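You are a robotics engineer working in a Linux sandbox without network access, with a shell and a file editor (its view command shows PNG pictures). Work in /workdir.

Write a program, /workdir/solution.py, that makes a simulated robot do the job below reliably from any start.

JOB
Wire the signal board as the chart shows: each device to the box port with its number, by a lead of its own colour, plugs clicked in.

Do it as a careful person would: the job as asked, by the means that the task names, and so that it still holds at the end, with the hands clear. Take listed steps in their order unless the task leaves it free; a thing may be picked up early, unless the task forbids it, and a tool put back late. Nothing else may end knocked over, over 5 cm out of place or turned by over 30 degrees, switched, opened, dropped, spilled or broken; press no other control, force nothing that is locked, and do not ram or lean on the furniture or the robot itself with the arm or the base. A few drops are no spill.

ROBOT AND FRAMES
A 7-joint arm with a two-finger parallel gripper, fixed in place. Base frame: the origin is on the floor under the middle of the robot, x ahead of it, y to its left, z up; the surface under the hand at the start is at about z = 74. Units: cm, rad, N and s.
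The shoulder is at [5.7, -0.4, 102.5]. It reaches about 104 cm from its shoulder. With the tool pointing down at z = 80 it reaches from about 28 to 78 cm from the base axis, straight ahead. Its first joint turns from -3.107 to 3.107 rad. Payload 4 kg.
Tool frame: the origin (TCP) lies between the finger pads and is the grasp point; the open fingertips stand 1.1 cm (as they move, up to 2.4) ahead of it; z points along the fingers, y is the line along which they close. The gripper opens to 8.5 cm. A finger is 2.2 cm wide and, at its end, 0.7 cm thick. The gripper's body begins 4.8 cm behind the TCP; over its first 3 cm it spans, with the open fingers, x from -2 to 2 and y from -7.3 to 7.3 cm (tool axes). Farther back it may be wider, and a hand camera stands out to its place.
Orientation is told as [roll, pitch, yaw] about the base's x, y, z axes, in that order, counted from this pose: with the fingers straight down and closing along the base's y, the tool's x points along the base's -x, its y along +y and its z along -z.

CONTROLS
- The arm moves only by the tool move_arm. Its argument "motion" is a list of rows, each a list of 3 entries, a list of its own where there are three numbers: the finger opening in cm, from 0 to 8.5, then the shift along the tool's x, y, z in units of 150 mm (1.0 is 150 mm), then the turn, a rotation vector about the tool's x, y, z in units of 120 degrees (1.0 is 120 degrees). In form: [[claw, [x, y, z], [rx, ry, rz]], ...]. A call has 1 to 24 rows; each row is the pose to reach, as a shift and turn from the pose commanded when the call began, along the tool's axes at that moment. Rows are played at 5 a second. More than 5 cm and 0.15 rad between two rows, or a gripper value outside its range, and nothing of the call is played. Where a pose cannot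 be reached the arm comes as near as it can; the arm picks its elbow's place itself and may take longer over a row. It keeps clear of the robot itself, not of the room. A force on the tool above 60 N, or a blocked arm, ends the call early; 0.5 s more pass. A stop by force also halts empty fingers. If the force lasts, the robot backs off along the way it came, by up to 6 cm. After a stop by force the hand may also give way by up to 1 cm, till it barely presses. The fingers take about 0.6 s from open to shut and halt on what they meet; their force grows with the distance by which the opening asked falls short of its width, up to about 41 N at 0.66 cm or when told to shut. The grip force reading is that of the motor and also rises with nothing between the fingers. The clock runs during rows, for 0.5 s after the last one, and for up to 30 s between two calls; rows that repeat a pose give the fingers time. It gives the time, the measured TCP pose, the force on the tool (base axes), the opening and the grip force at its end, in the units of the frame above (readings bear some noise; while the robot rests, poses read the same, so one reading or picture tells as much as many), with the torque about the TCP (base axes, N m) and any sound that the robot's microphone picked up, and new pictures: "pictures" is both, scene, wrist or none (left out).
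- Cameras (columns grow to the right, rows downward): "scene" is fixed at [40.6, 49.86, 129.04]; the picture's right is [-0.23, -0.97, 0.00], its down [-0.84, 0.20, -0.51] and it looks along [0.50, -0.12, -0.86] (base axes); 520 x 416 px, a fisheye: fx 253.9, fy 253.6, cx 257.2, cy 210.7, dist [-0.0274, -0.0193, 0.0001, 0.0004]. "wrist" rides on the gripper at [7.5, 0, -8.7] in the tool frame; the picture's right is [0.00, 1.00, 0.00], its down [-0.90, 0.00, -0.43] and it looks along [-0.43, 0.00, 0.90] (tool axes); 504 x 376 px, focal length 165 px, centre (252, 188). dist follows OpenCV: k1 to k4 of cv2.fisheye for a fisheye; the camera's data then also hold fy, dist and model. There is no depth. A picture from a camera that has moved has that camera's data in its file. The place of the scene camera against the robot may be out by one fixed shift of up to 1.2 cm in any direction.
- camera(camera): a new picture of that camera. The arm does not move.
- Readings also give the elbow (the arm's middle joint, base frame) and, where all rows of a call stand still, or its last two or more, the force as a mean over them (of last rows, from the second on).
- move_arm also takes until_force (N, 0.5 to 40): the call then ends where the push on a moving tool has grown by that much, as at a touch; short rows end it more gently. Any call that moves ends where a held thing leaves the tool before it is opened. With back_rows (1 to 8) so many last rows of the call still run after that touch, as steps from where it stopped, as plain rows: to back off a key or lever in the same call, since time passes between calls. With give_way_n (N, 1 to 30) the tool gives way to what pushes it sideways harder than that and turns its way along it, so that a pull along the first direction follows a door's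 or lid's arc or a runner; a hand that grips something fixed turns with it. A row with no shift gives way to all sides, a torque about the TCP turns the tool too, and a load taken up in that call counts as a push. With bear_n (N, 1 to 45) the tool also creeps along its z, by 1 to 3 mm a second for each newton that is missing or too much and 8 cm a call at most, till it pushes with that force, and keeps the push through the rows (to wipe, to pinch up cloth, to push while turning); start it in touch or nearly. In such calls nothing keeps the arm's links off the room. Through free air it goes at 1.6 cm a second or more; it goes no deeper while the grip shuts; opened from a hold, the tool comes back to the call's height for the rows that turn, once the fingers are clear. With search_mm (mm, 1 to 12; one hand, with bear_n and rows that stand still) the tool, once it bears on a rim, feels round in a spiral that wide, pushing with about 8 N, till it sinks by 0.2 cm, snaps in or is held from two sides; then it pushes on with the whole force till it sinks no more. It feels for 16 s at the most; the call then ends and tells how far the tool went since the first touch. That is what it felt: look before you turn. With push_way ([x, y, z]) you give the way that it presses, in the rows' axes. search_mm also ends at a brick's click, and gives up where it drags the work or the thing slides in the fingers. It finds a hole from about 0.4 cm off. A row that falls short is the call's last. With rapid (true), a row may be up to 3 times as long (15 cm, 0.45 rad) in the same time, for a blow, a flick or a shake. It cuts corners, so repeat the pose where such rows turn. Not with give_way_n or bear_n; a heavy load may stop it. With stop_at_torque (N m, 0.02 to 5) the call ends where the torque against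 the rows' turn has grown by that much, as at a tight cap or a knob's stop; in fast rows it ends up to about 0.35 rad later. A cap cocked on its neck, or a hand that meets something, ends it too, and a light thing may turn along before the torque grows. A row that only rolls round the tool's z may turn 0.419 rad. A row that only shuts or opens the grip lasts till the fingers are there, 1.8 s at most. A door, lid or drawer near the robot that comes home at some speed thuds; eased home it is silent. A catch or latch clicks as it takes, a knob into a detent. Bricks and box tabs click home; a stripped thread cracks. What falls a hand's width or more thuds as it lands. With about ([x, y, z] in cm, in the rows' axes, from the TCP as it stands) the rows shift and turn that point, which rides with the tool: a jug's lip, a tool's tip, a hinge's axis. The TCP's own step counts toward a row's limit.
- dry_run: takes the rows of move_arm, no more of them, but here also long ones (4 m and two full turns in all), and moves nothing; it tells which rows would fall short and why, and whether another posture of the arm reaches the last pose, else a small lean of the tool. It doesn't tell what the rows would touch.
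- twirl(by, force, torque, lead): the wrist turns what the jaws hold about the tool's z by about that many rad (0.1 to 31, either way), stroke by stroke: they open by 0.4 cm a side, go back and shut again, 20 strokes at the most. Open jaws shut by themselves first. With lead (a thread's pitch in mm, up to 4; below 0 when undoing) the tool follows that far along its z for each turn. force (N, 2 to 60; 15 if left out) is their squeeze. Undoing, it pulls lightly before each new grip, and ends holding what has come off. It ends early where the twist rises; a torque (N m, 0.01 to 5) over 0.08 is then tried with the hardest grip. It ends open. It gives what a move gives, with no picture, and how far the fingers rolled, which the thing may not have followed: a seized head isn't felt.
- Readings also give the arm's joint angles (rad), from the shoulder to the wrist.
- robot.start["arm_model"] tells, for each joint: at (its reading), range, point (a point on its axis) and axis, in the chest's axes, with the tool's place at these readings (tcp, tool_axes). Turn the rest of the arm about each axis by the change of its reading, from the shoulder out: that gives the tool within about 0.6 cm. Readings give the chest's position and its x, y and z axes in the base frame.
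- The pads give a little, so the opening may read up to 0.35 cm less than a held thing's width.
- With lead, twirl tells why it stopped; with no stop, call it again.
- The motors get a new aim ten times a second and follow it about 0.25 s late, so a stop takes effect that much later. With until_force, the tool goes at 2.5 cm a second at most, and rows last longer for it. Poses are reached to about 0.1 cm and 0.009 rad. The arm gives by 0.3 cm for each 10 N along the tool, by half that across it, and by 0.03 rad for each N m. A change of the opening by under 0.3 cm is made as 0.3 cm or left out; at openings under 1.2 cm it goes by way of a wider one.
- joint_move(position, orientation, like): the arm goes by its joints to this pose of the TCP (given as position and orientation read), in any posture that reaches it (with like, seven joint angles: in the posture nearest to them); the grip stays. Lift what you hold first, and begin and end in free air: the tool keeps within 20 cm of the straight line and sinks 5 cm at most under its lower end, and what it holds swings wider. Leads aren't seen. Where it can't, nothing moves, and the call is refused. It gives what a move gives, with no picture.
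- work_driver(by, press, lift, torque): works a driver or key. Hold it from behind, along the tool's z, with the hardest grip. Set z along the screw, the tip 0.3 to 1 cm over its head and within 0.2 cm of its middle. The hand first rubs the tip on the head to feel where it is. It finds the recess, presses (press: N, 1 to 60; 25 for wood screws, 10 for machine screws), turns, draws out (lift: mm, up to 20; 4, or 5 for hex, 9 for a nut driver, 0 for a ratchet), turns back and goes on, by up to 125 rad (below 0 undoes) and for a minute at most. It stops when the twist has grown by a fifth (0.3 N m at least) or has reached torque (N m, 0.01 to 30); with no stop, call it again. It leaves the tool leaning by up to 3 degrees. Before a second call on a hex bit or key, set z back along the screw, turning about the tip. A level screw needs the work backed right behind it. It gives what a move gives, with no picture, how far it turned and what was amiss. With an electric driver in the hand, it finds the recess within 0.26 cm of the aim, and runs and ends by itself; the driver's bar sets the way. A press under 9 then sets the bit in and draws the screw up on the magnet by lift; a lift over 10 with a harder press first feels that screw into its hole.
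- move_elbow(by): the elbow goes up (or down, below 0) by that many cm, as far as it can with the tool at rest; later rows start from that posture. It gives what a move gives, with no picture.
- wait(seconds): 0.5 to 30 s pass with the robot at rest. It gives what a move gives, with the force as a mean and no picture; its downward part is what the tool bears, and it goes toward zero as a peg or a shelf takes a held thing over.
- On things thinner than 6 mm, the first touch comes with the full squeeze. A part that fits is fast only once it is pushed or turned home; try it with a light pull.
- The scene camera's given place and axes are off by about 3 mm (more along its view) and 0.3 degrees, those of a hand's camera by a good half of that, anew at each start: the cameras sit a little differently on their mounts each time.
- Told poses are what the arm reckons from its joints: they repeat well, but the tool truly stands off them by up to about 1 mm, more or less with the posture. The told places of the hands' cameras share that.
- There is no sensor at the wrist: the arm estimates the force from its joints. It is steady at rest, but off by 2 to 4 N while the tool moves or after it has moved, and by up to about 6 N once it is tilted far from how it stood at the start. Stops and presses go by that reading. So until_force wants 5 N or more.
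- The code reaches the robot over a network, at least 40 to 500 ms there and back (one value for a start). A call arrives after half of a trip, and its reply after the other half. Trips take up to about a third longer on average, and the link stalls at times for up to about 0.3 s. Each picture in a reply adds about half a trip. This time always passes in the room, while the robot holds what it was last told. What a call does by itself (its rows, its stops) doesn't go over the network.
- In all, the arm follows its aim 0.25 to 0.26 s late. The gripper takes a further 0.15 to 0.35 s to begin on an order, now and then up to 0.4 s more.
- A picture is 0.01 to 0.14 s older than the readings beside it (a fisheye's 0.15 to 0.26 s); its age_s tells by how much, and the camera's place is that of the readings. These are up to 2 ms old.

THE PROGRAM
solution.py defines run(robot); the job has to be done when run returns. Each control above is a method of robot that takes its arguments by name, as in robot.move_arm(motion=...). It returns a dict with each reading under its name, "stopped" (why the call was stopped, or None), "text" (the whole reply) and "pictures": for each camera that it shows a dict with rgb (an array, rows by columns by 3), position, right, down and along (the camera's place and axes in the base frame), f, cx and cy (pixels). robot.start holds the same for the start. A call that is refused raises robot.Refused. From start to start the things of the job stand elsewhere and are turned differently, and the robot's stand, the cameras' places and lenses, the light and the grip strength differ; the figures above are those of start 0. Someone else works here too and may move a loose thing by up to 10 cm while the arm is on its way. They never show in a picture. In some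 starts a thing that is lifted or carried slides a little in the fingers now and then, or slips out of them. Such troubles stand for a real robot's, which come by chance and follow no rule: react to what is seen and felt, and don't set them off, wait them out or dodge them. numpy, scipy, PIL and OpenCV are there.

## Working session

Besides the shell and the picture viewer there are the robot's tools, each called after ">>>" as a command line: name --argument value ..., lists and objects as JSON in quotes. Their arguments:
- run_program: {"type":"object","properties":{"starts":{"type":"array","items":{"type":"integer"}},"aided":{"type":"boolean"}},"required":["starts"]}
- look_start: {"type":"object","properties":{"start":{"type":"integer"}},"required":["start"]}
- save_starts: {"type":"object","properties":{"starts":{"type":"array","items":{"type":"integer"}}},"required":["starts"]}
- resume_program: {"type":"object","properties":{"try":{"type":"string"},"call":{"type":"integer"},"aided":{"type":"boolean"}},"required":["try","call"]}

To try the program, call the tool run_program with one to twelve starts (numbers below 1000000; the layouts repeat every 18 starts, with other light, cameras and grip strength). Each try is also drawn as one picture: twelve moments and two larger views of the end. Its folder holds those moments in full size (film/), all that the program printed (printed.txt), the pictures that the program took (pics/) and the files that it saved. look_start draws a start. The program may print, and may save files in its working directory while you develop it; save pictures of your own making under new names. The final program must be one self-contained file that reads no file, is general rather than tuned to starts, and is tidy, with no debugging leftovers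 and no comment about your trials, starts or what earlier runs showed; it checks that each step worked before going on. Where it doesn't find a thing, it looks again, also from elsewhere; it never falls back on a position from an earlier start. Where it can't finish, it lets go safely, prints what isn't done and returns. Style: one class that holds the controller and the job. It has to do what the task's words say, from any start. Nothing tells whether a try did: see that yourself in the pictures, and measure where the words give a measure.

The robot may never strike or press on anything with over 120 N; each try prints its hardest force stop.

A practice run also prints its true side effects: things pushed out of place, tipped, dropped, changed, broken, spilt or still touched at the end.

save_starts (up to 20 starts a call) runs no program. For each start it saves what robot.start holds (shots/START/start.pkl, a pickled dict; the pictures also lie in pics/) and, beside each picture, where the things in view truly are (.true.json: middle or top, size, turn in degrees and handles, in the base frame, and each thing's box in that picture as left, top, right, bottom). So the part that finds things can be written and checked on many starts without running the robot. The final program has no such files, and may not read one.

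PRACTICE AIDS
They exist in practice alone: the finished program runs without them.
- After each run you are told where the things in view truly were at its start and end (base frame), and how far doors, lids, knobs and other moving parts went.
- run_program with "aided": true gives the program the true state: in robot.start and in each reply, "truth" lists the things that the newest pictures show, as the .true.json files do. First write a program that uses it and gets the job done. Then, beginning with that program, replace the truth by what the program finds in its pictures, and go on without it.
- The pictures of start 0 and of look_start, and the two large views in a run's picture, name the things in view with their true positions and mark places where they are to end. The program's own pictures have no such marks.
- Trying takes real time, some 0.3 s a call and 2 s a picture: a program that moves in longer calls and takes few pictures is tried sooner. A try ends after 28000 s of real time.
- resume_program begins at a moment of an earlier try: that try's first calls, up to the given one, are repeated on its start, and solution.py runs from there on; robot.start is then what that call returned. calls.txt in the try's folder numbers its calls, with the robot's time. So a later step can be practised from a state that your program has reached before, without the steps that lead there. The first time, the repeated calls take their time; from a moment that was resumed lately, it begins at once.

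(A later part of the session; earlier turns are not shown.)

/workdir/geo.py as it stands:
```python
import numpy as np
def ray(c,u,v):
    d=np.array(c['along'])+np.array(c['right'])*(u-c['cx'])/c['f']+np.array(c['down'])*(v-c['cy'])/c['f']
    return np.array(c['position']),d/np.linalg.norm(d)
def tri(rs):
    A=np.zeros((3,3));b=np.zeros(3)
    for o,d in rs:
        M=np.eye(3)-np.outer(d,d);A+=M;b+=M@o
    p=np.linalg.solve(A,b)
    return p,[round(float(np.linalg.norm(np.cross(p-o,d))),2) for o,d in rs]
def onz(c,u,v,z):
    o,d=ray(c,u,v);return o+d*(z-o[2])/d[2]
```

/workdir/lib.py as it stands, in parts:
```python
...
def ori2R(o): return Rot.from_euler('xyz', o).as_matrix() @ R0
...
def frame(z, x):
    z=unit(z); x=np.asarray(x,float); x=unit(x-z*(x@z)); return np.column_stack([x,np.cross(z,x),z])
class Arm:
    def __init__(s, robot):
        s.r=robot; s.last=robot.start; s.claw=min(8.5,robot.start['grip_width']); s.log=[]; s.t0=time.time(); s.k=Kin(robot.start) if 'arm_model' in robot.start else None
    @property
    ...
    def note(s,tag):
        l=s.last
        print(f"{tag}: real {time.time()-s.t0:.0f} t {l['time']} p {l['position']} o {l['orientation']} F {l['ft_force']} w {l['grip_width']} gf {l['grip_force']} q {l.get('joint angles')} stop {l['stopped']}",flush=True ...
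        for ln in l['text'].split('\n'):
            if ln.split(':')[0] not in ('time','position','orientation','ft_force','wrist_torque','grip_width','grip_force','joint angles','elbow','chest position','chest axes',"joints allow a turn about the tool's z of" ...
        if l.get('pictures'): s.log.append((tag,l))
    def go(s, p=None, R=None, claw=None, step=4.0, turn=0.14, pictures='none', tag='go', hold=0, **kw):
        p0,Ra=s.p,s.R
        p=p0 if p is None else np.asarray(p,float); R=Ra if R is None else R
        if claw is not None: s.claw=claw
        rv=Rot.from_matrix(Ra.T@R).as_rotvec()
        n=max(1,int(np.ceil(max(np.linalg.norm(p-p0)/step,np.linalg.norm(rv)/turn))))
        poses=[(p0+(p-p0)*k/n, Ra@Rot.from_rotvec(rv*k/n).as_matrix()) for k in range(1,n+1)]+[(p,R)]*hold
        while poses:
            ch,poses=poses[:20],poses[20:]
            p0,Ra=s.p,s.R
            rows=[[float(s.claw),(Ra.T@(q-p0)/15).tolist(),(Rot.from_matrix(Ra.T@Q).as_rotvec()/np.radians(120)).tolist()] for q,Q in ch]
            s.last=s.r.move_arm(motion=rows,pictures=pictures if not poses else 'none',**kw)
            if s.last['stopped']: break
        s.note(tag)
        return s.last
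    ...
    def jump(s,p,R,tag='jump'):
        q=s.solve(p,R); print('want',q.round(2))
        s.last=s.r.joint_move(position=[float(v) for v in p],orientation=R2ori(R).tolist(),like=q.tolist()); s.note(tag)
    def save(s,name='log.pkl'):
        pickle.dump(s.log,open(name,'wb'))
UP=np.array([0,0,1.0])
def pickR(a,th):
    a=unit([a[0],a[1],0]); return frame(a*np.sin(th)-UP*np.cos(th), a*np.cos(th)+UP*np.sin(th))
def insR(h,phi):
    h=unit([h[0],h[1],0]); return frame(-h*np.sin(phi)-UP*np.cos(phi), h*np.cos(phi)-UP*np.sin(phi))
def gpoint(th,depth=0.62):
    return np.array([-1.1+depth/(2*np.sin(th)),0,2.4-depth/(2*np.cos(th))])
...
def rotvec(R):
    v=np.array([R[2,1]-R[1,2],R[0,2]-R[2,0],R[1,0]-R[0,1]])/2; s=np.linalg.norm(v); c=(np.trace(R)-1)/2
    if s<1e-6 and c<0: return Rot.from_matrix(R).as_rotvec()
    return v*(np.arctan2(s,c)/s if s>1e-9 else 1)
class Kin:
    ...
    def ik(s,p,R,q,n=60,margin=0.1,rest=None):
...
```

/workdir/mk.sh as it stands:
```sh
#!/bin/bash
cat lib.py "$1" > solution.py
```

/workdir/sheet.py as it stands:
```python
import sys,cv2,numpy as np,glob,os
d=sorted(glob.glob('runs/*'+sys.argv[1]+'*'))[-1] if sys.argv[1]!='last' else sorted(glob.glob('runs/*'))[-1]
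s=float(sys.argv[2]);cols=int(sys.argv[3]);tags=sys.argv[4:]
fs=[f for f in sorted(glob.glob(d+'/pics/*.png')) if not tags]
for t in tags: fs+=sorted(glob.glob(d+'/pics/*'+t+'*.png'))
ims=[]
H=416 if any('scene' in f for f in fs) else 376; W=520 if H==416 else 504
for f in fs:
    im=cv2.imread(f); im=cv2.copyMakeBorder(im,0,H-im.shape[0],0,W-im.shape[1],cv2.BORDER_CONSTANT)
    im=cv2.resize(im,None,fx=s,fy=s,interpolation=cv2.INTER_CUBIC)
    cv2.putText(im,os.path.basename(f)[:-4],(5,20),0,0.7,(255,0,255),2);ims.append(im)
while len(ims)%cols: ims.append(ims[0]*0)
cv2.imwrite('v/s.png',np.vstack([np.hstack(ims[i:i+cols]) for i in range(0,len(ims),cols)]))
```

>>> resume_program --try "005_start0" --call 7

```text
start 0: the program ran to its end; ended at 175 s after 100 calls; force stops 0; side effects: sb red4 lead b is still touched; picture: runs/006_start0/film.png
truly, at the start (base frame, cm): yellow lead middle [69.1, 34.3, 74.3]; yellow plug middle [68.3, 24.2, 74.8], turned 111.0 degrees; yellow plug middle [71.7, 24.6, 74.8], turned 153.0 degrees; blue lead middle [43.0, 41.1, 74.3]; blue plug middle [38.2, 32.3, 74.8], turned 28.0 degrees; blue plug middle [41.4, 31.2, 74.8], turned 133.0 degrees; yellow lead middle [71.3, 43.4, 74.5]; yellow plug middle [70.0, 33.3, 74.8], turned -7.0 degrees; yellow plug middle [73.7, 33.5, 74.8], turned 5.0 degrees; blue lead middle [49.6, 42.2, 74.3]; blue plug middle [48.5, 32.2, 74.8], turned 50.0 degrees; blue plug middle [51.8, 32.4, 74.8], turned 155.0 degrees; red lead middle [40.3, 2.4, 74.3]; red plug middle [37.0, 12.0, 74.8], turned -144.0 degrees; red plug middle [40.4, 12.5, 74.8], turned -17.0 degrees; blue lead middle [70.0, -22.1, 74.3]
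truly, at the end (base frame, cm): yellow lead middle [69.1, 34.3, 74.3]; yellow plug middle [68.3, 24.2, 74.8], turned 111.0 degrees; yellow plug middle [71.7, 24.6, 74.8], turned 153.0 degrees; blue lead middle [43.0, 41.1, 74.3]; blue plug middle [38.2, 32.3, 74.8], turned 28.0 degrees; blue plug middle [41.4, 31.2, 74.8], turned 133.0 degrees; yellow lead middle [71.3, 43.4, 74.5]; yellow plug middle [70.0, 33.3, 74.8], turned -7.0 degrees; yellow plug middle [73.7, 33.5, 74.8], turned 5.0 degrees; blue lead middle [49.6, 42.2, 74.3]; blue plug middle [48.5, 32.2, 74.8], turned 50.0 degrees; blue plug middle [51.8, 32.4, 74.8], turned 155.0 degrees; red lead middle [55.8, 1.4, 82.7]; red plug middle [44.3, 6.9, 75.7], turned 171.0 degrees; red plug middle [61.5, 6.9, 80.9], turned 92.0 degrees; blue lead middle [70.0, -22.1, 74.3]
0 0 0 from [ 0.02 -0.01  0.46] tip [ 0.02  0.02 -0.01] [1.2, 0.6, 3.2] stop None
0.8 0 0 from [ 0.74 -0.03  0.52] tip [0.79 0.04 0.26] [-0.7, 0.4, 2.7] stop None
0.5 0 0 from [0.53 0.02 0.49] tip [0.51 0.03 0.26] [0.2, 0.5, 1.8] stop None
0.4 0 0 from [ 0.37 -0.05  0.49] tip [ 0.39 -0.04  0.28] [-0.1, 0.3, 2.6] stop None
0.3 0 0 from [ 0.29 -0.05  0.54] tip [ 0.29 -0.06  0.27] [0.1, -0.6, 1.6] stop None
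0.2 0 0 from [ 0.19 -0.03  0.48] tip [0.14 0.01 0.24] [-1.1, -0.3, 1.0] stop None
0.1 0 0 from [0.08 0.   0.49] tip [ 0.04 -0.   -0.02] [0.9, 0.2, 1.8] stop None
-0.1 0 0 from [-0.14 -0.04  0.43] tip [-0.08 -0.04 -0.21] [1.1, 0.2, -1.9] stop None
-0.2 0 0 from [-0.15 -0.04  0.5 ] tip [-0.06 -0.04 -0.24] [1.2, -0.2, -1.1] stop None
-0.3 0 0 from [-0.39 -0.01  0.53] tip [-0.28 -0.01  0.22] [-0.5, 0.8, 3.2] stop None
-0.4 0 0 from [-0.4  -0.    0.48] tip [-0.33  0.07  0.26] [-0.9, 0.4, 0.6] stop None
-0.5 0 0 from [-0.52  0.05  0.48] tip [-0.48  0.04  0.25] [-0.1, -0.2, 1.9] stop None
0 0.4 0 from [-0.03  0.38  0.5 ] tip [-0.03  0.38  0.24] [0.6, 0.0, 2.7] stop None
0 0.3 0 from [-0.02  0.29  0.49] tip [0.01 0.33 0.2 ] [0.0, 1.0, 1.5] stop None
0 0.2 0 from [0.12 0.22 0.56] tip [0.03 0.18 0.22] [2.2, 1.9, 1.7] stop None
0 0.1 0 from [-0.    0.17  0.55] tip [-0.05  0.16  0.2 ] [0.3, 0.4, 1.1] stop None
0 -0.1 0 from [-0.04 -0.11  0.49] tip [-0.01 -0.1  -0.25] [2.4, 1.5, -1.4] stop None
0 -0.2 0 from [ 0.01 -0.11  0.55] tip [-0.01 -0.14 -0.12] [1.4, 0.5, 3.0] stop None
0 -0.3 0 from [-0.05 -0.35  0.52] tip [-0.02 -0.28  0.17] [-1.0, 0.0, -0.9] stop None
0 -0.4 0 from [-0.04 -0.43  0.46] tip [ 0.01 -0.36 -0.06] [1.3, -0.2, 1.9] stop None
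0 0 5 from [ 0.06 -0.02  0.54] tip [ 0.02 -0.03  0.2 ] [1.3, 0.8, 1.9] stop None
0 0 10 from [-0.01  0.01  0.55] tip [ 0.03 -0.    0.24] [-0.2, -1.1, 1.5] stop None
0 0 15 from [0.08 0.12 0.44] tip [0.04 0.02 0.27] [1.4, 0.1, 1.8] stop None
0 0 20 from [-0.   -0.04  0.46] tip [-0.01 -0.04  0.27] [-1.3, 1.0, 3.3] stop None
0 0 30 from [-0.21 -0.01  0.52] tip [-0.27 -0.16  0.16] [0.9, -1.6, 2.6] stop None
```

```bash
cd /workdir; python3 - <<'E'
s=open('lib.py').read()
s=s.replace("p0,Ra=s.p,s.R\n        p=p0","p0,Ra=s.cp,s.cR\n        p=p0").replace("            p0,Ra=s.p,s.R\n","            p0,Ra=s.cp,s.cR\n")
s=s.replace("            if s.last['stopped']: break","""            s.cp,s.cR=ch[-1]
            if s.last['stopped'] or 'out of reach' in s.last['text'] or 'bear_n' in kw:
                s.cp,s.cR=s.p,s.R; break""")
s=s.replace("s.log=[];","s.log=[]; s.cp,s.cR=s.p,s.R;").replace("like=q.tolist()); s.note(tag)","like=q.tolist()); s.cp,s.cR=np.array(p),R; s.note(tag)")
open('lib.py','w').write(s)
E
cat > e3.py <<'E'
def run(robot):
    a=Arm(robot); a.claw=0
    note=a.note; a.note=lambda t:None
    th=np.radians(52); G=gpoint(th)
    tipT=G+3.45*np.array([np.cos(th),0,np.sin(th)])
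    S=np.array([60.21,6.81,77.9])
    Ri=insR([0,1,0],np.pi/2-th)
    def trial(dx,dy,ang=0,F=8,axis='y'):
        R=Rot.from_euler(axis,np.radians(ang)).as_matrix()@Ri
        T=S+[dx,dy,0]
        a.go(T+UP*0.5-R@tipT,R,hold=2,step=1)
        t0=a.p+a.R@tipT-S
        a.go(T-UP*0.9-R@tipT,R,step=0.1,until_force=F)
        l=a.last
        print(dx,dy,ang,axis,'from',t0.round(2),'tip',(a.p+a.R@tipT-S).round(2),l['ft_force'],'stop' if l['stopped'] else '-','snap' in l['text'],flush=True)
        a.go(T+UP*0.8-R@tipT,R,step=0.3)
    for an in (0,4,8,12,16,-8,-12): trial(0,0,an)
    for an in (4,8,12,-4,-8): trial(0,0,an,axis='x')
    a.note=note
    a.go(S+UP*25-Ri@tipT,Ri,hold=5,pictures='both')
    a.go(np.array([52,32,100])-Ri@tipT,Ri,hold=8,pictures='both')
    R=insR([1,0,0],np.pi/2-th)
    a.go(np.array([50,32,100])-R@tipT,R,hold=8,pictures='both')
    R=insR([0,-1,0],np.pi/2-th)
    a.go(np.array([50,32,100])-R@tipT,R,hold=8,pictures='both')
    R=pickR([0,-1,0],0)
    a.go(np.array([50,32,102])-R@tipT,R,hold=8,pictures='both')
    R=pickR([0,-1,0],th)
    a.go(np.array([50,25,102])-R@tipT,R,hold=8,pictures='both')
E
./mk.sh e3.py
```

```text
(no output)
```

>>> resume_program --try "005_start0" --call 7

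```text
start 0: the program ran to its end; ended at 120 s after 43 calls; force stops 0; side effects: sb red4 lead b is still touched; picture: runs/007_start0/film.png
truly, at the start (base frame, cm): yellow lead middle [69.1, 34.3, 74.3]; yellow plug middle [68.3, 24.2, 74.8], turned 111.0 degrees; yellow plug middle [71.7, 24.6, 74.8], turned 153.0 degrees; blue lead middle [43.0, 41.1, 74.3]; blue plug middle [38.2, 32.3, 74.8], turned 28.0 degrees; blue plug middle [41.4, 31.2, 74.8], turned 133.0 degrees; yellow lead middle [71.3, 43.4, 74.5]; yellow plug middle [70.0, 33.3, 74.8], turned -7.0 degrees; yellow plug middle [73.7, 33.5, 74.8], turned 5.0 degrees; blue lead middle [49.6, 42.2, 74.3]; blue plug middle [48.5, 32.2, 74.8], turned 50.0 degrees; blue plug middle [51.8, 32.4, 74.8], turned 155.0 degrees; red lead middle [40.3, 2.4, 74.3]; red plug middle [37.0, 12.0, 74.8], turned -144.0 degrees; red plug middle [40.4, 12.5, 74.8], turned -17.0 degrees; blue lead middle [70.0, -22.1, 74.3]
truly, at the end (base frame, cm): yellow lead middle [69.1, 34.3, 74.3]; yellow plug middle [68.3, 24.2, 74.8], turned 111.0 degrees; yellow plug middle [71.7, 24.6, 74.8], turned 153.0 degrees; blue lead middle [43.0, 41.1, 74.3]; blue plug middle [38.2, 32.3, 74.8], turned 28.0 degrees; blue plug middle [41.4, 31.2, 74.8], turned 133.0 degrees; yellow lead middle [71.3, 43.4, 74.5]; yellow plug middle [70.0, 33.3, 74.8], turned -7.0 degrees; yellow plug middle [73.7, 33.5, 74.8], turned 5.0 degrees; blue lead middle [49.6, 42.2, 74.3]; blue plug middle [48.5, 32.2, 74.8], turned 50.0 degrees; blue plug middle [51.8, 32.4, 74.8], turned 155.0 degrees; red lead middle [52.7, 36.5, 96.0]; red plug middle [53.3, 35.6, 79.3], turned -3.0 degrees; red plug middle [50.1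, 31.8, 102.6], turned -92.0 degrees; yellow lead middle [53.5, -33.4, 74.3]
 12 y from [0.01 0.02 0.53] tip [ 0.01  0.01 -0.19] [1.0, 1.0, 1.7] stop False
0 0 16 y from [-0.05  0.02  0.54] tip [-0.    0.01 -0.11] [1.5, 0.8, 2.5] stop False
0 0 -8 y from [ 0.1  -0.02  0.47] tip [ 0.07  0.02 -0.32] [1.3, -0.5, 1.6] stop False
0 0 -12 y from [-0.02 -0.05  0.55] tip [ 0.02 -0.07 -0.22] [2.2, 0.1, 1.0] stop False
0 0 4 x from [-0.1  -0.01  0.5 ] tip [-0.02 -0.02 -0.28] [2.9, 0.6, 1.6] stop False
0 0 8 x from [-0.08  0.03  0.52] tip [-0.   -0.03 -0.28] [0.5, 0.9, 0.9] stop False
0 0 12 x from [-0.06  0.05  0.5 ] tip [ 0.02 -0.02 -0.22] [0.8, 0.6, 1.1] stop False
0 0 -4 x from [-0.1   0.01  0.46] tip [-0.01 -0.01 -0.51] [1.7, 0.6, 7.9] - False
0 0 -8 x from [-0.06  0.    0.41] tip [ 0.   -0.01 -0.45] [0.7, -0.7, 1.9] stop False
go: real 64 t 105.4 p [60.19, 8.42, 107.38] o [-0.003, -0.659, -1.569] F [0.2, 0.3, 0.1] w 1.55 gf 40.5 q [0.586, 0.777, 0.319, 0.831, 0.405, 1.777, 1.283] stop None
    >> mean force: [0.09, 0.69, 0.3]
go: real 67 t 107.8 p [54.14, 26.77, 105.5] o [0.019, -0.655, -1.574] F [0.3, 0.6, -0.6] w 1.55 gf 40.8 q [0.901, 0.991, 0.637, 0.494, 0.082, 2.049, 1.164] stop None
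    >> out of reach, approached as far as the arm can: row 6 (row 6: joint 6 at its end (1 is at the shoulder); short by 3.4 cm and 0.017 rad)
go: real 69 t 108.7 p [54.1, 26.81, 105.43] o [0.019, -0.653, -1.58] F [1.3, 0.7, 1.6] w 1.55 gf 40.8 q [0.916, 0.998, 0.717, 0.497, 0.019, 2.049, 1.182] stop None
    >> out of reach, approached as far as the arm can: row 1 (row 1: joint 6 at its end (1 is at the shoulder); short by 0.5 cm and 0.122 rad)
go: real 79 t 118.3 p [50.21, 30.1, 104.54] o [0.005, -0.667, 1.433] F [0.4, 0.5, 1.6] w 1.55 gf 40.8 q [-0.117, 1.571, -2.527, 1.63, 1.56, 1.859, 3.065] stop None
    >> out of reach, approached as far as the arm can: row 3 (row 3: joint 7 at its end (1 is at the shoulder); short by 0.2 cm and 0.14 rad)
go: real 80 t 119.2 p [50.05, 30.45, 104.71] o [0.004, -0.6, 1.438] F [0.3, 0.3, 2.2] w 1.55 gf 41.2 q [-0.058, 1.545, -2.541, 1.581, 1.585, 1.944, 3.06] stop None
    >> out of reach, approached as far as the arm can: row 1 (row 1: joint 7 at its end (1 is at the shoulder); short by 0.5 cm and 0.07 rad)
go: real 82 t 120.1 p [49.88, 30.3, 104.64] o [-0.003, -0.519, 1.442] F [0.9, 1.4, 2.5] w 1.55 gf 41.1 q [0.005, 1.524, -2.566, 1.534, 1.623, 2.051, 3.058] stop None
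    >> out of reach, approached as far as the arm can: row 1 (row 1: joint 6, 7 at its end (1 is at the shoulder); short by 0.1 cm and 0.052 rad)
```

```bash
cd /workdir; ls runs/007*/pics | grep png | tr '\n' ' '; python3 sheet.py last 1.0 4 _
```

```text
012_scene.png 012_wrist.png 061_scene.png 061_wrist.png 062_scene.png 062_wrist.png 063_scene.png 063_wrist.png 066_scene.png 066_wrist.png 067_scene.png 067_wrist.png 068_scene.png 068_wrist.png 
```

View /workdir/v/s.png

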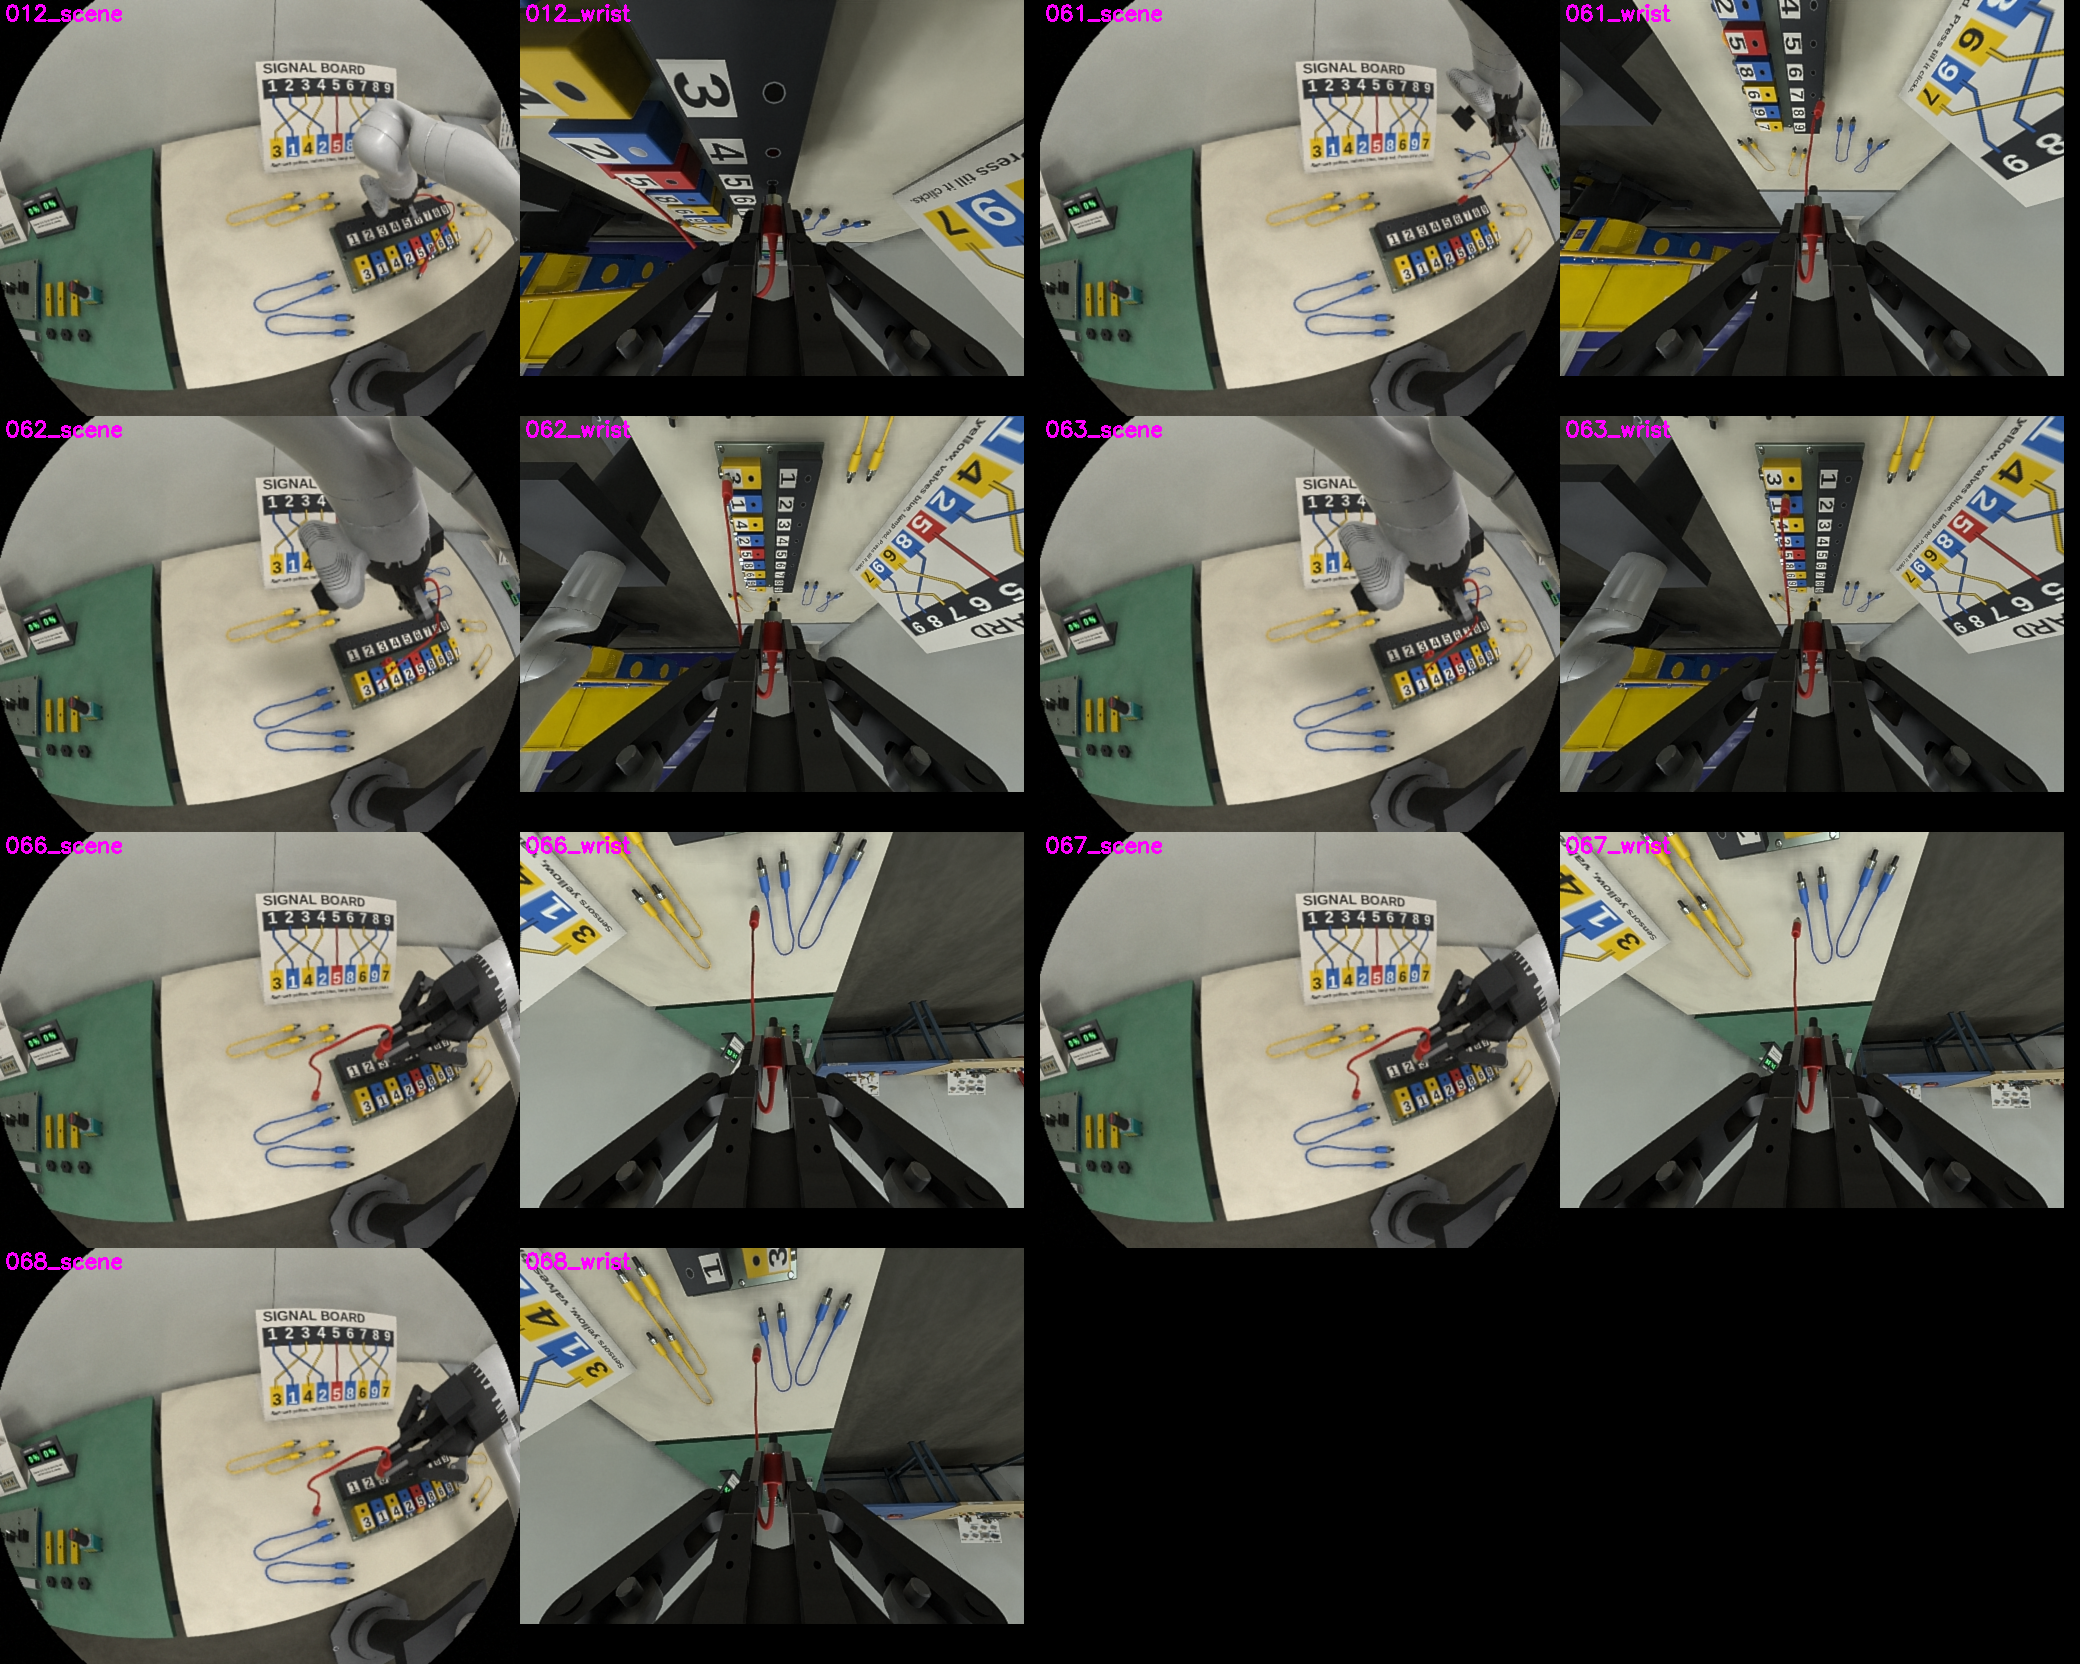

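```bash
cd /workdir; cat >> geo.py <<'E'
def proj(c,P):
    d=np.asarray(P)-c['position']; x=d@c['right'];y=d@c['down'];z=d@c['along']
    if c.get('model')=='fisheye':
        r=np.hypot(x,y)+1e-9;t=np.arctan2(r,z);k=c['dist'];td=t*(1+k[0]*t**2+k[1]*t**4+k[2]*t**6+k[3]*t**8)
        td=np.where(t>1.2,9,td)
        return np.stack([c['cx']+c['f']*td*x/r,c['cy']+c['fy']*td*y/r],-1)
    z=np.where(z>1e-3,z,1e-3)
    return np.stack([c['cx']+c['f']*x/z,c['cy']+c['f']*y/z],-1)
E
python3 - <<'E'
import pickle,cv2,numpy as np
from geo import *
s=4
X,Y=np.meshgrid(np.arange(100,25,-1/s),np.arange(60,-60,-1/s),indexing='ij')
P=np.stack([X,Y,X*0+74.5],-1);ims=[]
for i in range(18):
    c=pickle.load(open(f'shots/{i}/start.pkl','rb'))['pictures']['scene']
    uv=proj(c,P).astype(np.float32)-.5
    im=cv2.remap(c['rgb'][:,:,::-1],uv[...,0],uv[...,1],cv2.INTER_CUBIC)
    for x in range(30,100,10):
        for y in range(-50,60,10): cv2.circle(im,((60-y)*s,(100-x)*s),2 if y else 3,(255,0,255) if x!=50 else (0,0,255),-1)
    cv2.putText(im,str(i),(5,20),0,.7,(255,0,255),2);ims.append(im)
ims+=[ims[0]*0]*2
cv2.imwrite('v/s.png',np.vstack([np.hstack(ims[i:i+4]) for i in range(0,20,4)]))
E
```

```text
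(no output)
```

View /workdir/v/s.png

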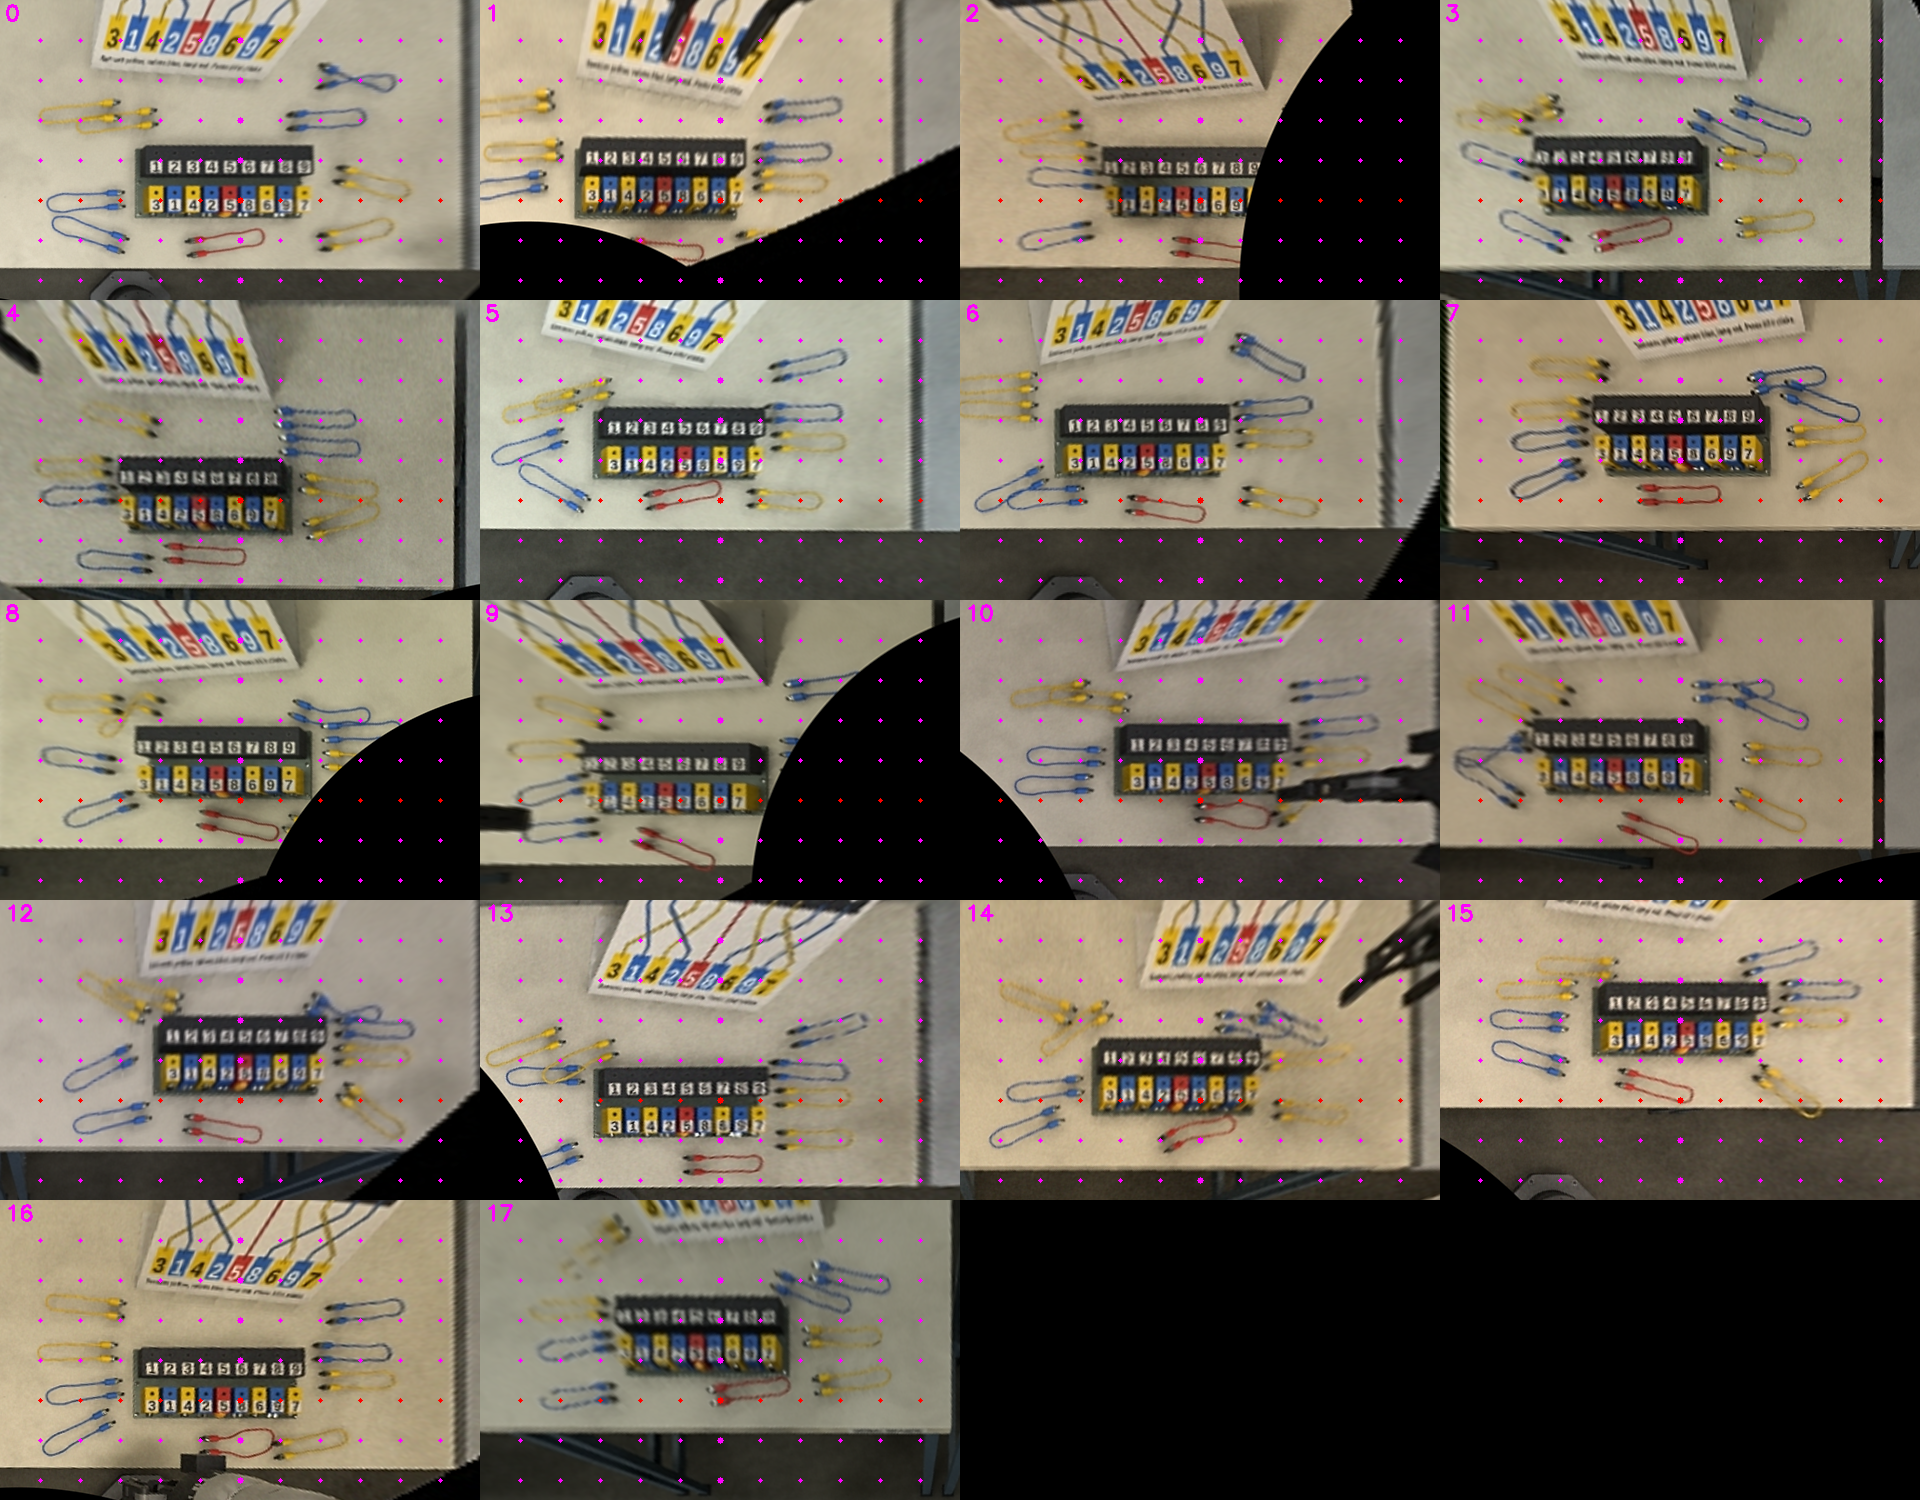

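```bash
cd /workdir; python3 - <<'E'
from lib import *
import json
np.set_printoptions(precision=3,suppress=True,linewidth=200)
st=pickle.load(open('shots/0/start.pkl','rb'));k=Kin(st)
L=pickle.load(open('runs/005_start0/log.pkl','rb'))
for (t0,a),(t1,b) in zip(L,L[1:]):
    q=np.array(a['joint angles']);Ra,Rb=ori2R(a['orientation']),ori2R(b['orientation']);pa,pb=np.array(a['position']),np.array(b['position'])
    rv=rotvec(Ra.T@Rb)
    for s in np.linspace(0,1,40): q,e=k.ik(pa+(pb-pa)*s,Ra@Rot.from_rotvec(rv*s).as_matrix(),q,margin=0)
    print(t1,q,b['joint angles'],b['elbow'])
for i in range(18):
    st=pickle.load(open(f'shots/{i}/start.pkl','rb'))
    T=json.load(open(f'shots/{i}/pics/000_scene.true.json'))['things']
    print(i,st['joint angles'],[ (round(t['centre'][0]),round(t['centre'][1]),t['centre'][2]) for t in T if 'plug' in t['name'] and (np.hypot(*t['centre'][:2])>82 or t['centre'][2]!=74.8)])
E
```

```text
at [-0.503  0.984 -0.224  1.994 -0.839  0.859  2.817] [-0.496, 0.983, -0.213, 1.993, -0.845, 0.867, 2.824] [36.4, -17.1, 126.0]
shut [-0.496  0.982 -0.214  1.994 -0.847  0.865  2.825] [-0.496, 0.983, -0.213, 1.993, -0.845, 0.866, 2.822] [36.4, -17.1, 126.0]
lift [-0.489  0.725 -0.206  2.012 -0.792  1.041  2.64 ] [-0.487, 0.724, -0.202, 2.012, -0.792, 1.042, 2.639] [30.29, -13.48, 134.1]
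over [0.689 0.93  0.473 1.146 0.252 1.378 1.143] [0.682, 0.927, 0.456, 1.147, 0.265, 1.379, 1.134] [32.6, 20.81, 127.49]
near [0.678 1.019 0.441 1.207 0.247 1.239 1.077] [0.682, 1.021, 0.452, 1.208, 0.237, 1.239, 1.084] [34.3, 22.19, 124.21]
push [0.692 1.049 0.455 1.217 0.237 1.206 1.057] [0.688, 1.047, 0.447, 1.218, 0.244, 1.206, 1.051] [34.6, 22.8, 123.3]
open [0.683 1.048 0.444 1.212 0.243 1.213 1.06 ] [0.681, 1.049, 0.443, 1.21, 0.243, 1.215, 1.061] [34.8, 22.59, 123.19]
back [0.728 1.009 0.441 1.054 0.233 1.425 1.08 ] [0.723, 1.009, 0.431, 1.052, 0.241, 1.428, 1.075] [33.18, 23.21, 124.7]
look [ 0.221  0.56   0.221  1.35  -0.128  1.24   1.581] [0.225, 0.56, 0.229, 1.347, -0.133, 1.243, 1.585] [28.1, 4.49, 138.01]
0 [-0.667, 0.257, 0.113, 1.539, -0.03, 1.349, -2.361] []
1 [0.473, 0.452, -0.237, 1.328, 0.105, 1.374, 2.435] [(73, 45, 74.8), (76, 45, 74.8)]
2 [0.264, 0.494, -0.449, 1.325, 0.211, 1.368, 2.433] []
3 [0.323, 0.333, -0.346, 1.377, 0.112, 1.45, 2.475] []
4 [-0.581, 0.405, -1.138, 1.452, 0.365, 1.515, 2.595] []
5 [-0.014, 0.225, 0.531, 1.464, -0.115, 1.482, -2.599] [(80, 30, 74.8), (73, 38, 74.8), (77, 38, 74.8)]
6 [1.007, 0.286, -0.058, 1.471, 0.016, 1.384, 2.075] [(70, 44, 74.8), (74, 44, 74.8), (78, 44, 74.8), (81, 44, 74.8)]
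7 [-0.574, 0.436, -1.124, 1.58, 0.4, 1.381, 2.55] [(83, 19, 74.8)]
8 [-0.464, 0.401, -1.04, 1.539, 0.347, 1.401, 2.541] []
9 [-0.026, 0.236, 0.597, 1.459, -0.131, 1.485, -2.519] []
10 [-0.41, 0.471, -1.084, 1.487, 0.417, 1.435, 2.457] [(78, 31, 74.8)]
11 [0.78, 0.257, -0.052, 1.466, 0.014, 1.419, 2.307] [(64, 38, 74.9)]
12 [-0.225, 0.469, 0.559, 1.29, -0.244, 1.447, -2.379] []
13 [-0.351, 0.328, 0.382, 1.597, -0.127, 1.239, -2.389] []
14 [2.114, -0.859, 1.335, 1.63, 0.838, 1.709, 2.398] []
15 [0.295, 0.3, 0.911, 1.604, -0.243, 1.356, -2.498] [(79, 28, 74.8), (78, -26, 74.8)]
16 [0.812, 0.295, -0.044, 1.616, 0.014, 1.234, 2.285] []
17 [0.855, 0.264, -0.023, 1.477, 0.005, 1.401, 2.262] [(90, 23, 74.8), (93, 25, 74.8)]
```

```bash
cd /workdir; python3 - <<'E'
s=open('lib.py').read()
s=s.replace("s.k=Kin(robot.start) if 'arm_model' in robot.start else None","s.k=Kin(robot.start if 'arm_model' in robot.start else pickle.load(open('/workdir/shots/0/start.pkl','rb')))")
s=s.replace("""'chest axes',"joints""","""'chest axes','mean force',"joints""")
open('lib.py','w').write(s)
E
cat > e3.py <<'E'
def run(robot):
    a=Arm(robot); a.claw=0
    note=a.note; a.note=lambda t:None
    th=np.radians(52); G=gpoint(th)
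    tipT=G+3.45*np.array([np.cos(th),0,np.sin(th)])
    S=np.array([60.21,6.81,77.9])
    Ri=insR([0,1,0],np.pi/2-th)
    def rep(t):
        l=a.last
        print(t,l['time'],'tip',(a.p+a.R@tipT-S).round(2),l['ft_force'],[x[:150] for x in l['text'].split('\n')[9:] if not x.startswith(('chest','joints','mean'))],flush=True)
    def trial(dx,dy,ang=0,F=9,axis='y',mm=6):
        R=Rot.from_euler(axis,np.radians(ang)).as_matrix()@Ri
        T=S+[dx,dy,0]
        a.go(T+UP*0.25-R@tipT,R,hold=1,step=1)
        a.go(hold=2,bear_n=F,search_mm=mm,push_way=(R.T@-UP).tolist())
        rep((dx,dy,ang,F))
        if 'snap' in a.last['text']: return True
        a.go(a.p+UP*1.2,step=0.3,pictures='wrist')
    for d in ((0.35,0),(0,0.35),(-0.4,-0.4),(0,0.6)):
        if trial(*d): break
    else: trial(0,0,F=25)
    p=a.p
    for F in (6,10,15,20,25):
        a.go(p+UP*1.5,step=0.1,until_force=F,pictures='wrist'); rep(('pull',F))
        if not a.last['stopped']: break
E
./mk.sh e3.py
```

```text
(no output)
```

>>> resume_program --try "005_start0" --call 7

```text
start 0: the program ran to its end; ended at 120 s after 16 calls; force stops 0; side effects: sb red4 lead b is still touched; picture: runs/008_start0/film.png
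truly, at the start (base frame, cm): yellow lead middle [69.1, 34.3, 74.3]; yellow plug middle [68.3, 24.2, 74.8], turned 111.0 degrees; yellow plug middle [71.7, 24.6, 74.8], turned 153.0 degrees; blue lead middle [43.0, 41.1, 74.3]; blue plug middle [38.2, 32.3, 74.8], turned 28.0 degrees; blue plug middle [41.4, 31.2, 74.8], turned 133.0 degrees; yellow lead middle [71.3, 43.4, 74.5]; yellow plug middle [70.0, 33.3, 74.8], turned -7.0 degrees; yellow plug middle [73.7, 33.5, 74.8], turned 5.0 degrees; blue lead middle [49.6, 42.2, 74.3]; blue plug middle [48.5, 32.2, 74.8], turned 50.0 degrees; blue plug middle [51.8, 32.4, 74.8], turned 155.0 degrees; red lead middle [40.3, 2.4, 74.3]; red plug middle [37.0, 12.0, 74.8], turned -144.0 degrees; red plug middle [40.4, 12.5, 74.8], turned -17.0 degrees; blue lead middle [70.0, -22.1, 74.3]
truly, at the end (base frame, cm): yellow lead middle [69.1, 34.3, 74.3]; yellow plug middle [68.3, 24.2, 74.8], turned 111.0 degrees; yellow plug middle [71.7, 24.6, 74.8], turned 153.0 degrees; blue lead middle [43.0, 41.1, 74.3]; blue plug middle [38.2, 32.3, 74.8], turned 28.0 degrees; blue plug middle [41.4, 31.2, 74.8], turned 133.0 degrees; yellow lead middle [71.3, 43.4, 74.5]; yellow plug middle [70.0, 33.3, 74.8], turned -7.0 degrees; yellow plug middle [73.7, 33.5, 74.8], turned 5.0 degrees; blue lead middle [49.6, 42.2, 74.3]; blue plug middle [48.5, 32.2, 74.8], turned 50.0 degrees; blue plug middle [51.8, 32.4, 74.8], turned 155.0 degrees; red lead middle [53.5, -0.2, 81.6]; red plug middle [44.4, 7.2, 75.8], turned 159.0 degrees; red plug middle [59.2, 8.0, 81.7], turned 103.0 degrees; blue lead middle [70.0, -22.1, 74.3]
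(0.35, 0, 0, 9) 34.5 tip [ 0.02 -0.12 -0.46] [0.6, 0.1, 1.4] ['elbow: [34.5, 22.8, 123.51]', 'the tool went since the first touch: [-0.37, -0.03, -0.52]', 'stopped in row 3: it sank and bears again, or is held from two sides; the commanded pose is now the measured one']
(0, 0.35, 0, 9) 54.6 tip [ 0.46  0.47 -0.48] [-2.1, 2.1, 7.2] ['elbow: [35.1, 22.01, 123.49]', 'the tool went since the first touch: [0.41, 0.11, -0.43]']
(-0.4, -0.4, 0, 9) 74.9 tip [ 0.11 -0.8  -0.91] [0.7, 6.5, 9.9] ['elbow: [35.11, 21.3, 124.2]', 'the tool went since the first touch: [0.52, -0.31, -0.44]']
(0, 0.6, 0, 9) 95.4 tip [-0.86  0.37 -0.91] [1.5, -4.7, 9.1] ['elbow: [34.69, 21.9, 123.98]', 'the tool went since the first touch: [-0.63, 0.14, -0.01]']
(0, 0, 0, 25) 115.7 tip [-0.77  0.54 -0.9 ] [-1.4, -4.2, 8.6] ['elbow: [35.1, 21.3, 124.2]', 'the tool went since the first touch: [-0.61, 0.18, 0.0]']
('pull', 6) 120.2 tip [-1.01  1.24  0.82] [1.8, 0.2, -1.1] []
```

```bash
cd /workdir; cat > e3.py <<'E'
def run(robot):
    a=Arm(robot); a.claw=0
    note=a.note; a.note=lambda t:None
    th=np.radians(52); G=gpoint(th)
    tipT=G+3.45*np.array([np.cos(th),0,np.sin(th)])
    S=np.array([60.21,6.81,77.9])
    def rep(t):
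        l=a.last
        print(t,l['time'],'tip',(a.p+a.R@tipT-S).round(2),l['ft_force'],[x[:70] for x in l['text'].split('\n')[9:] if not x.startswith(('chest','joints','elbow'))],flush=True)
    rep('start')
    p=a.p
    for d in (0.1,0.2,0.3,0.4,0.5):
        a.go(p+UP*d,step=0.1,hold=3); rep(('pull',d))
    a.go(p,step=0.1,hold=2);rep('back')
    a.go(claw=3,hold=3); a.go(a.p-a.R[:,2]*8); a.go(a.p+UP*12,claw=1.6)
    a.note=note
    c=robot.start['pictures']['scene']
    for R,p in ((frame([0.6,0.5,-0.6],[0.6,-0.0,0.6]),[58,42,104]),(frame([0.35,0.93,0],[0.8,-0.3,0.5]),[56,52,104]),(frame([0.35,0.93,0],[-0.5,0.1,0.86]),[56,52,104])):
        a.jump(np.array(p,float),R); a.go(hold=2,pictures='scene')
    a.save()
E
./mk.sh e3.py
```

```text
(no output)
```

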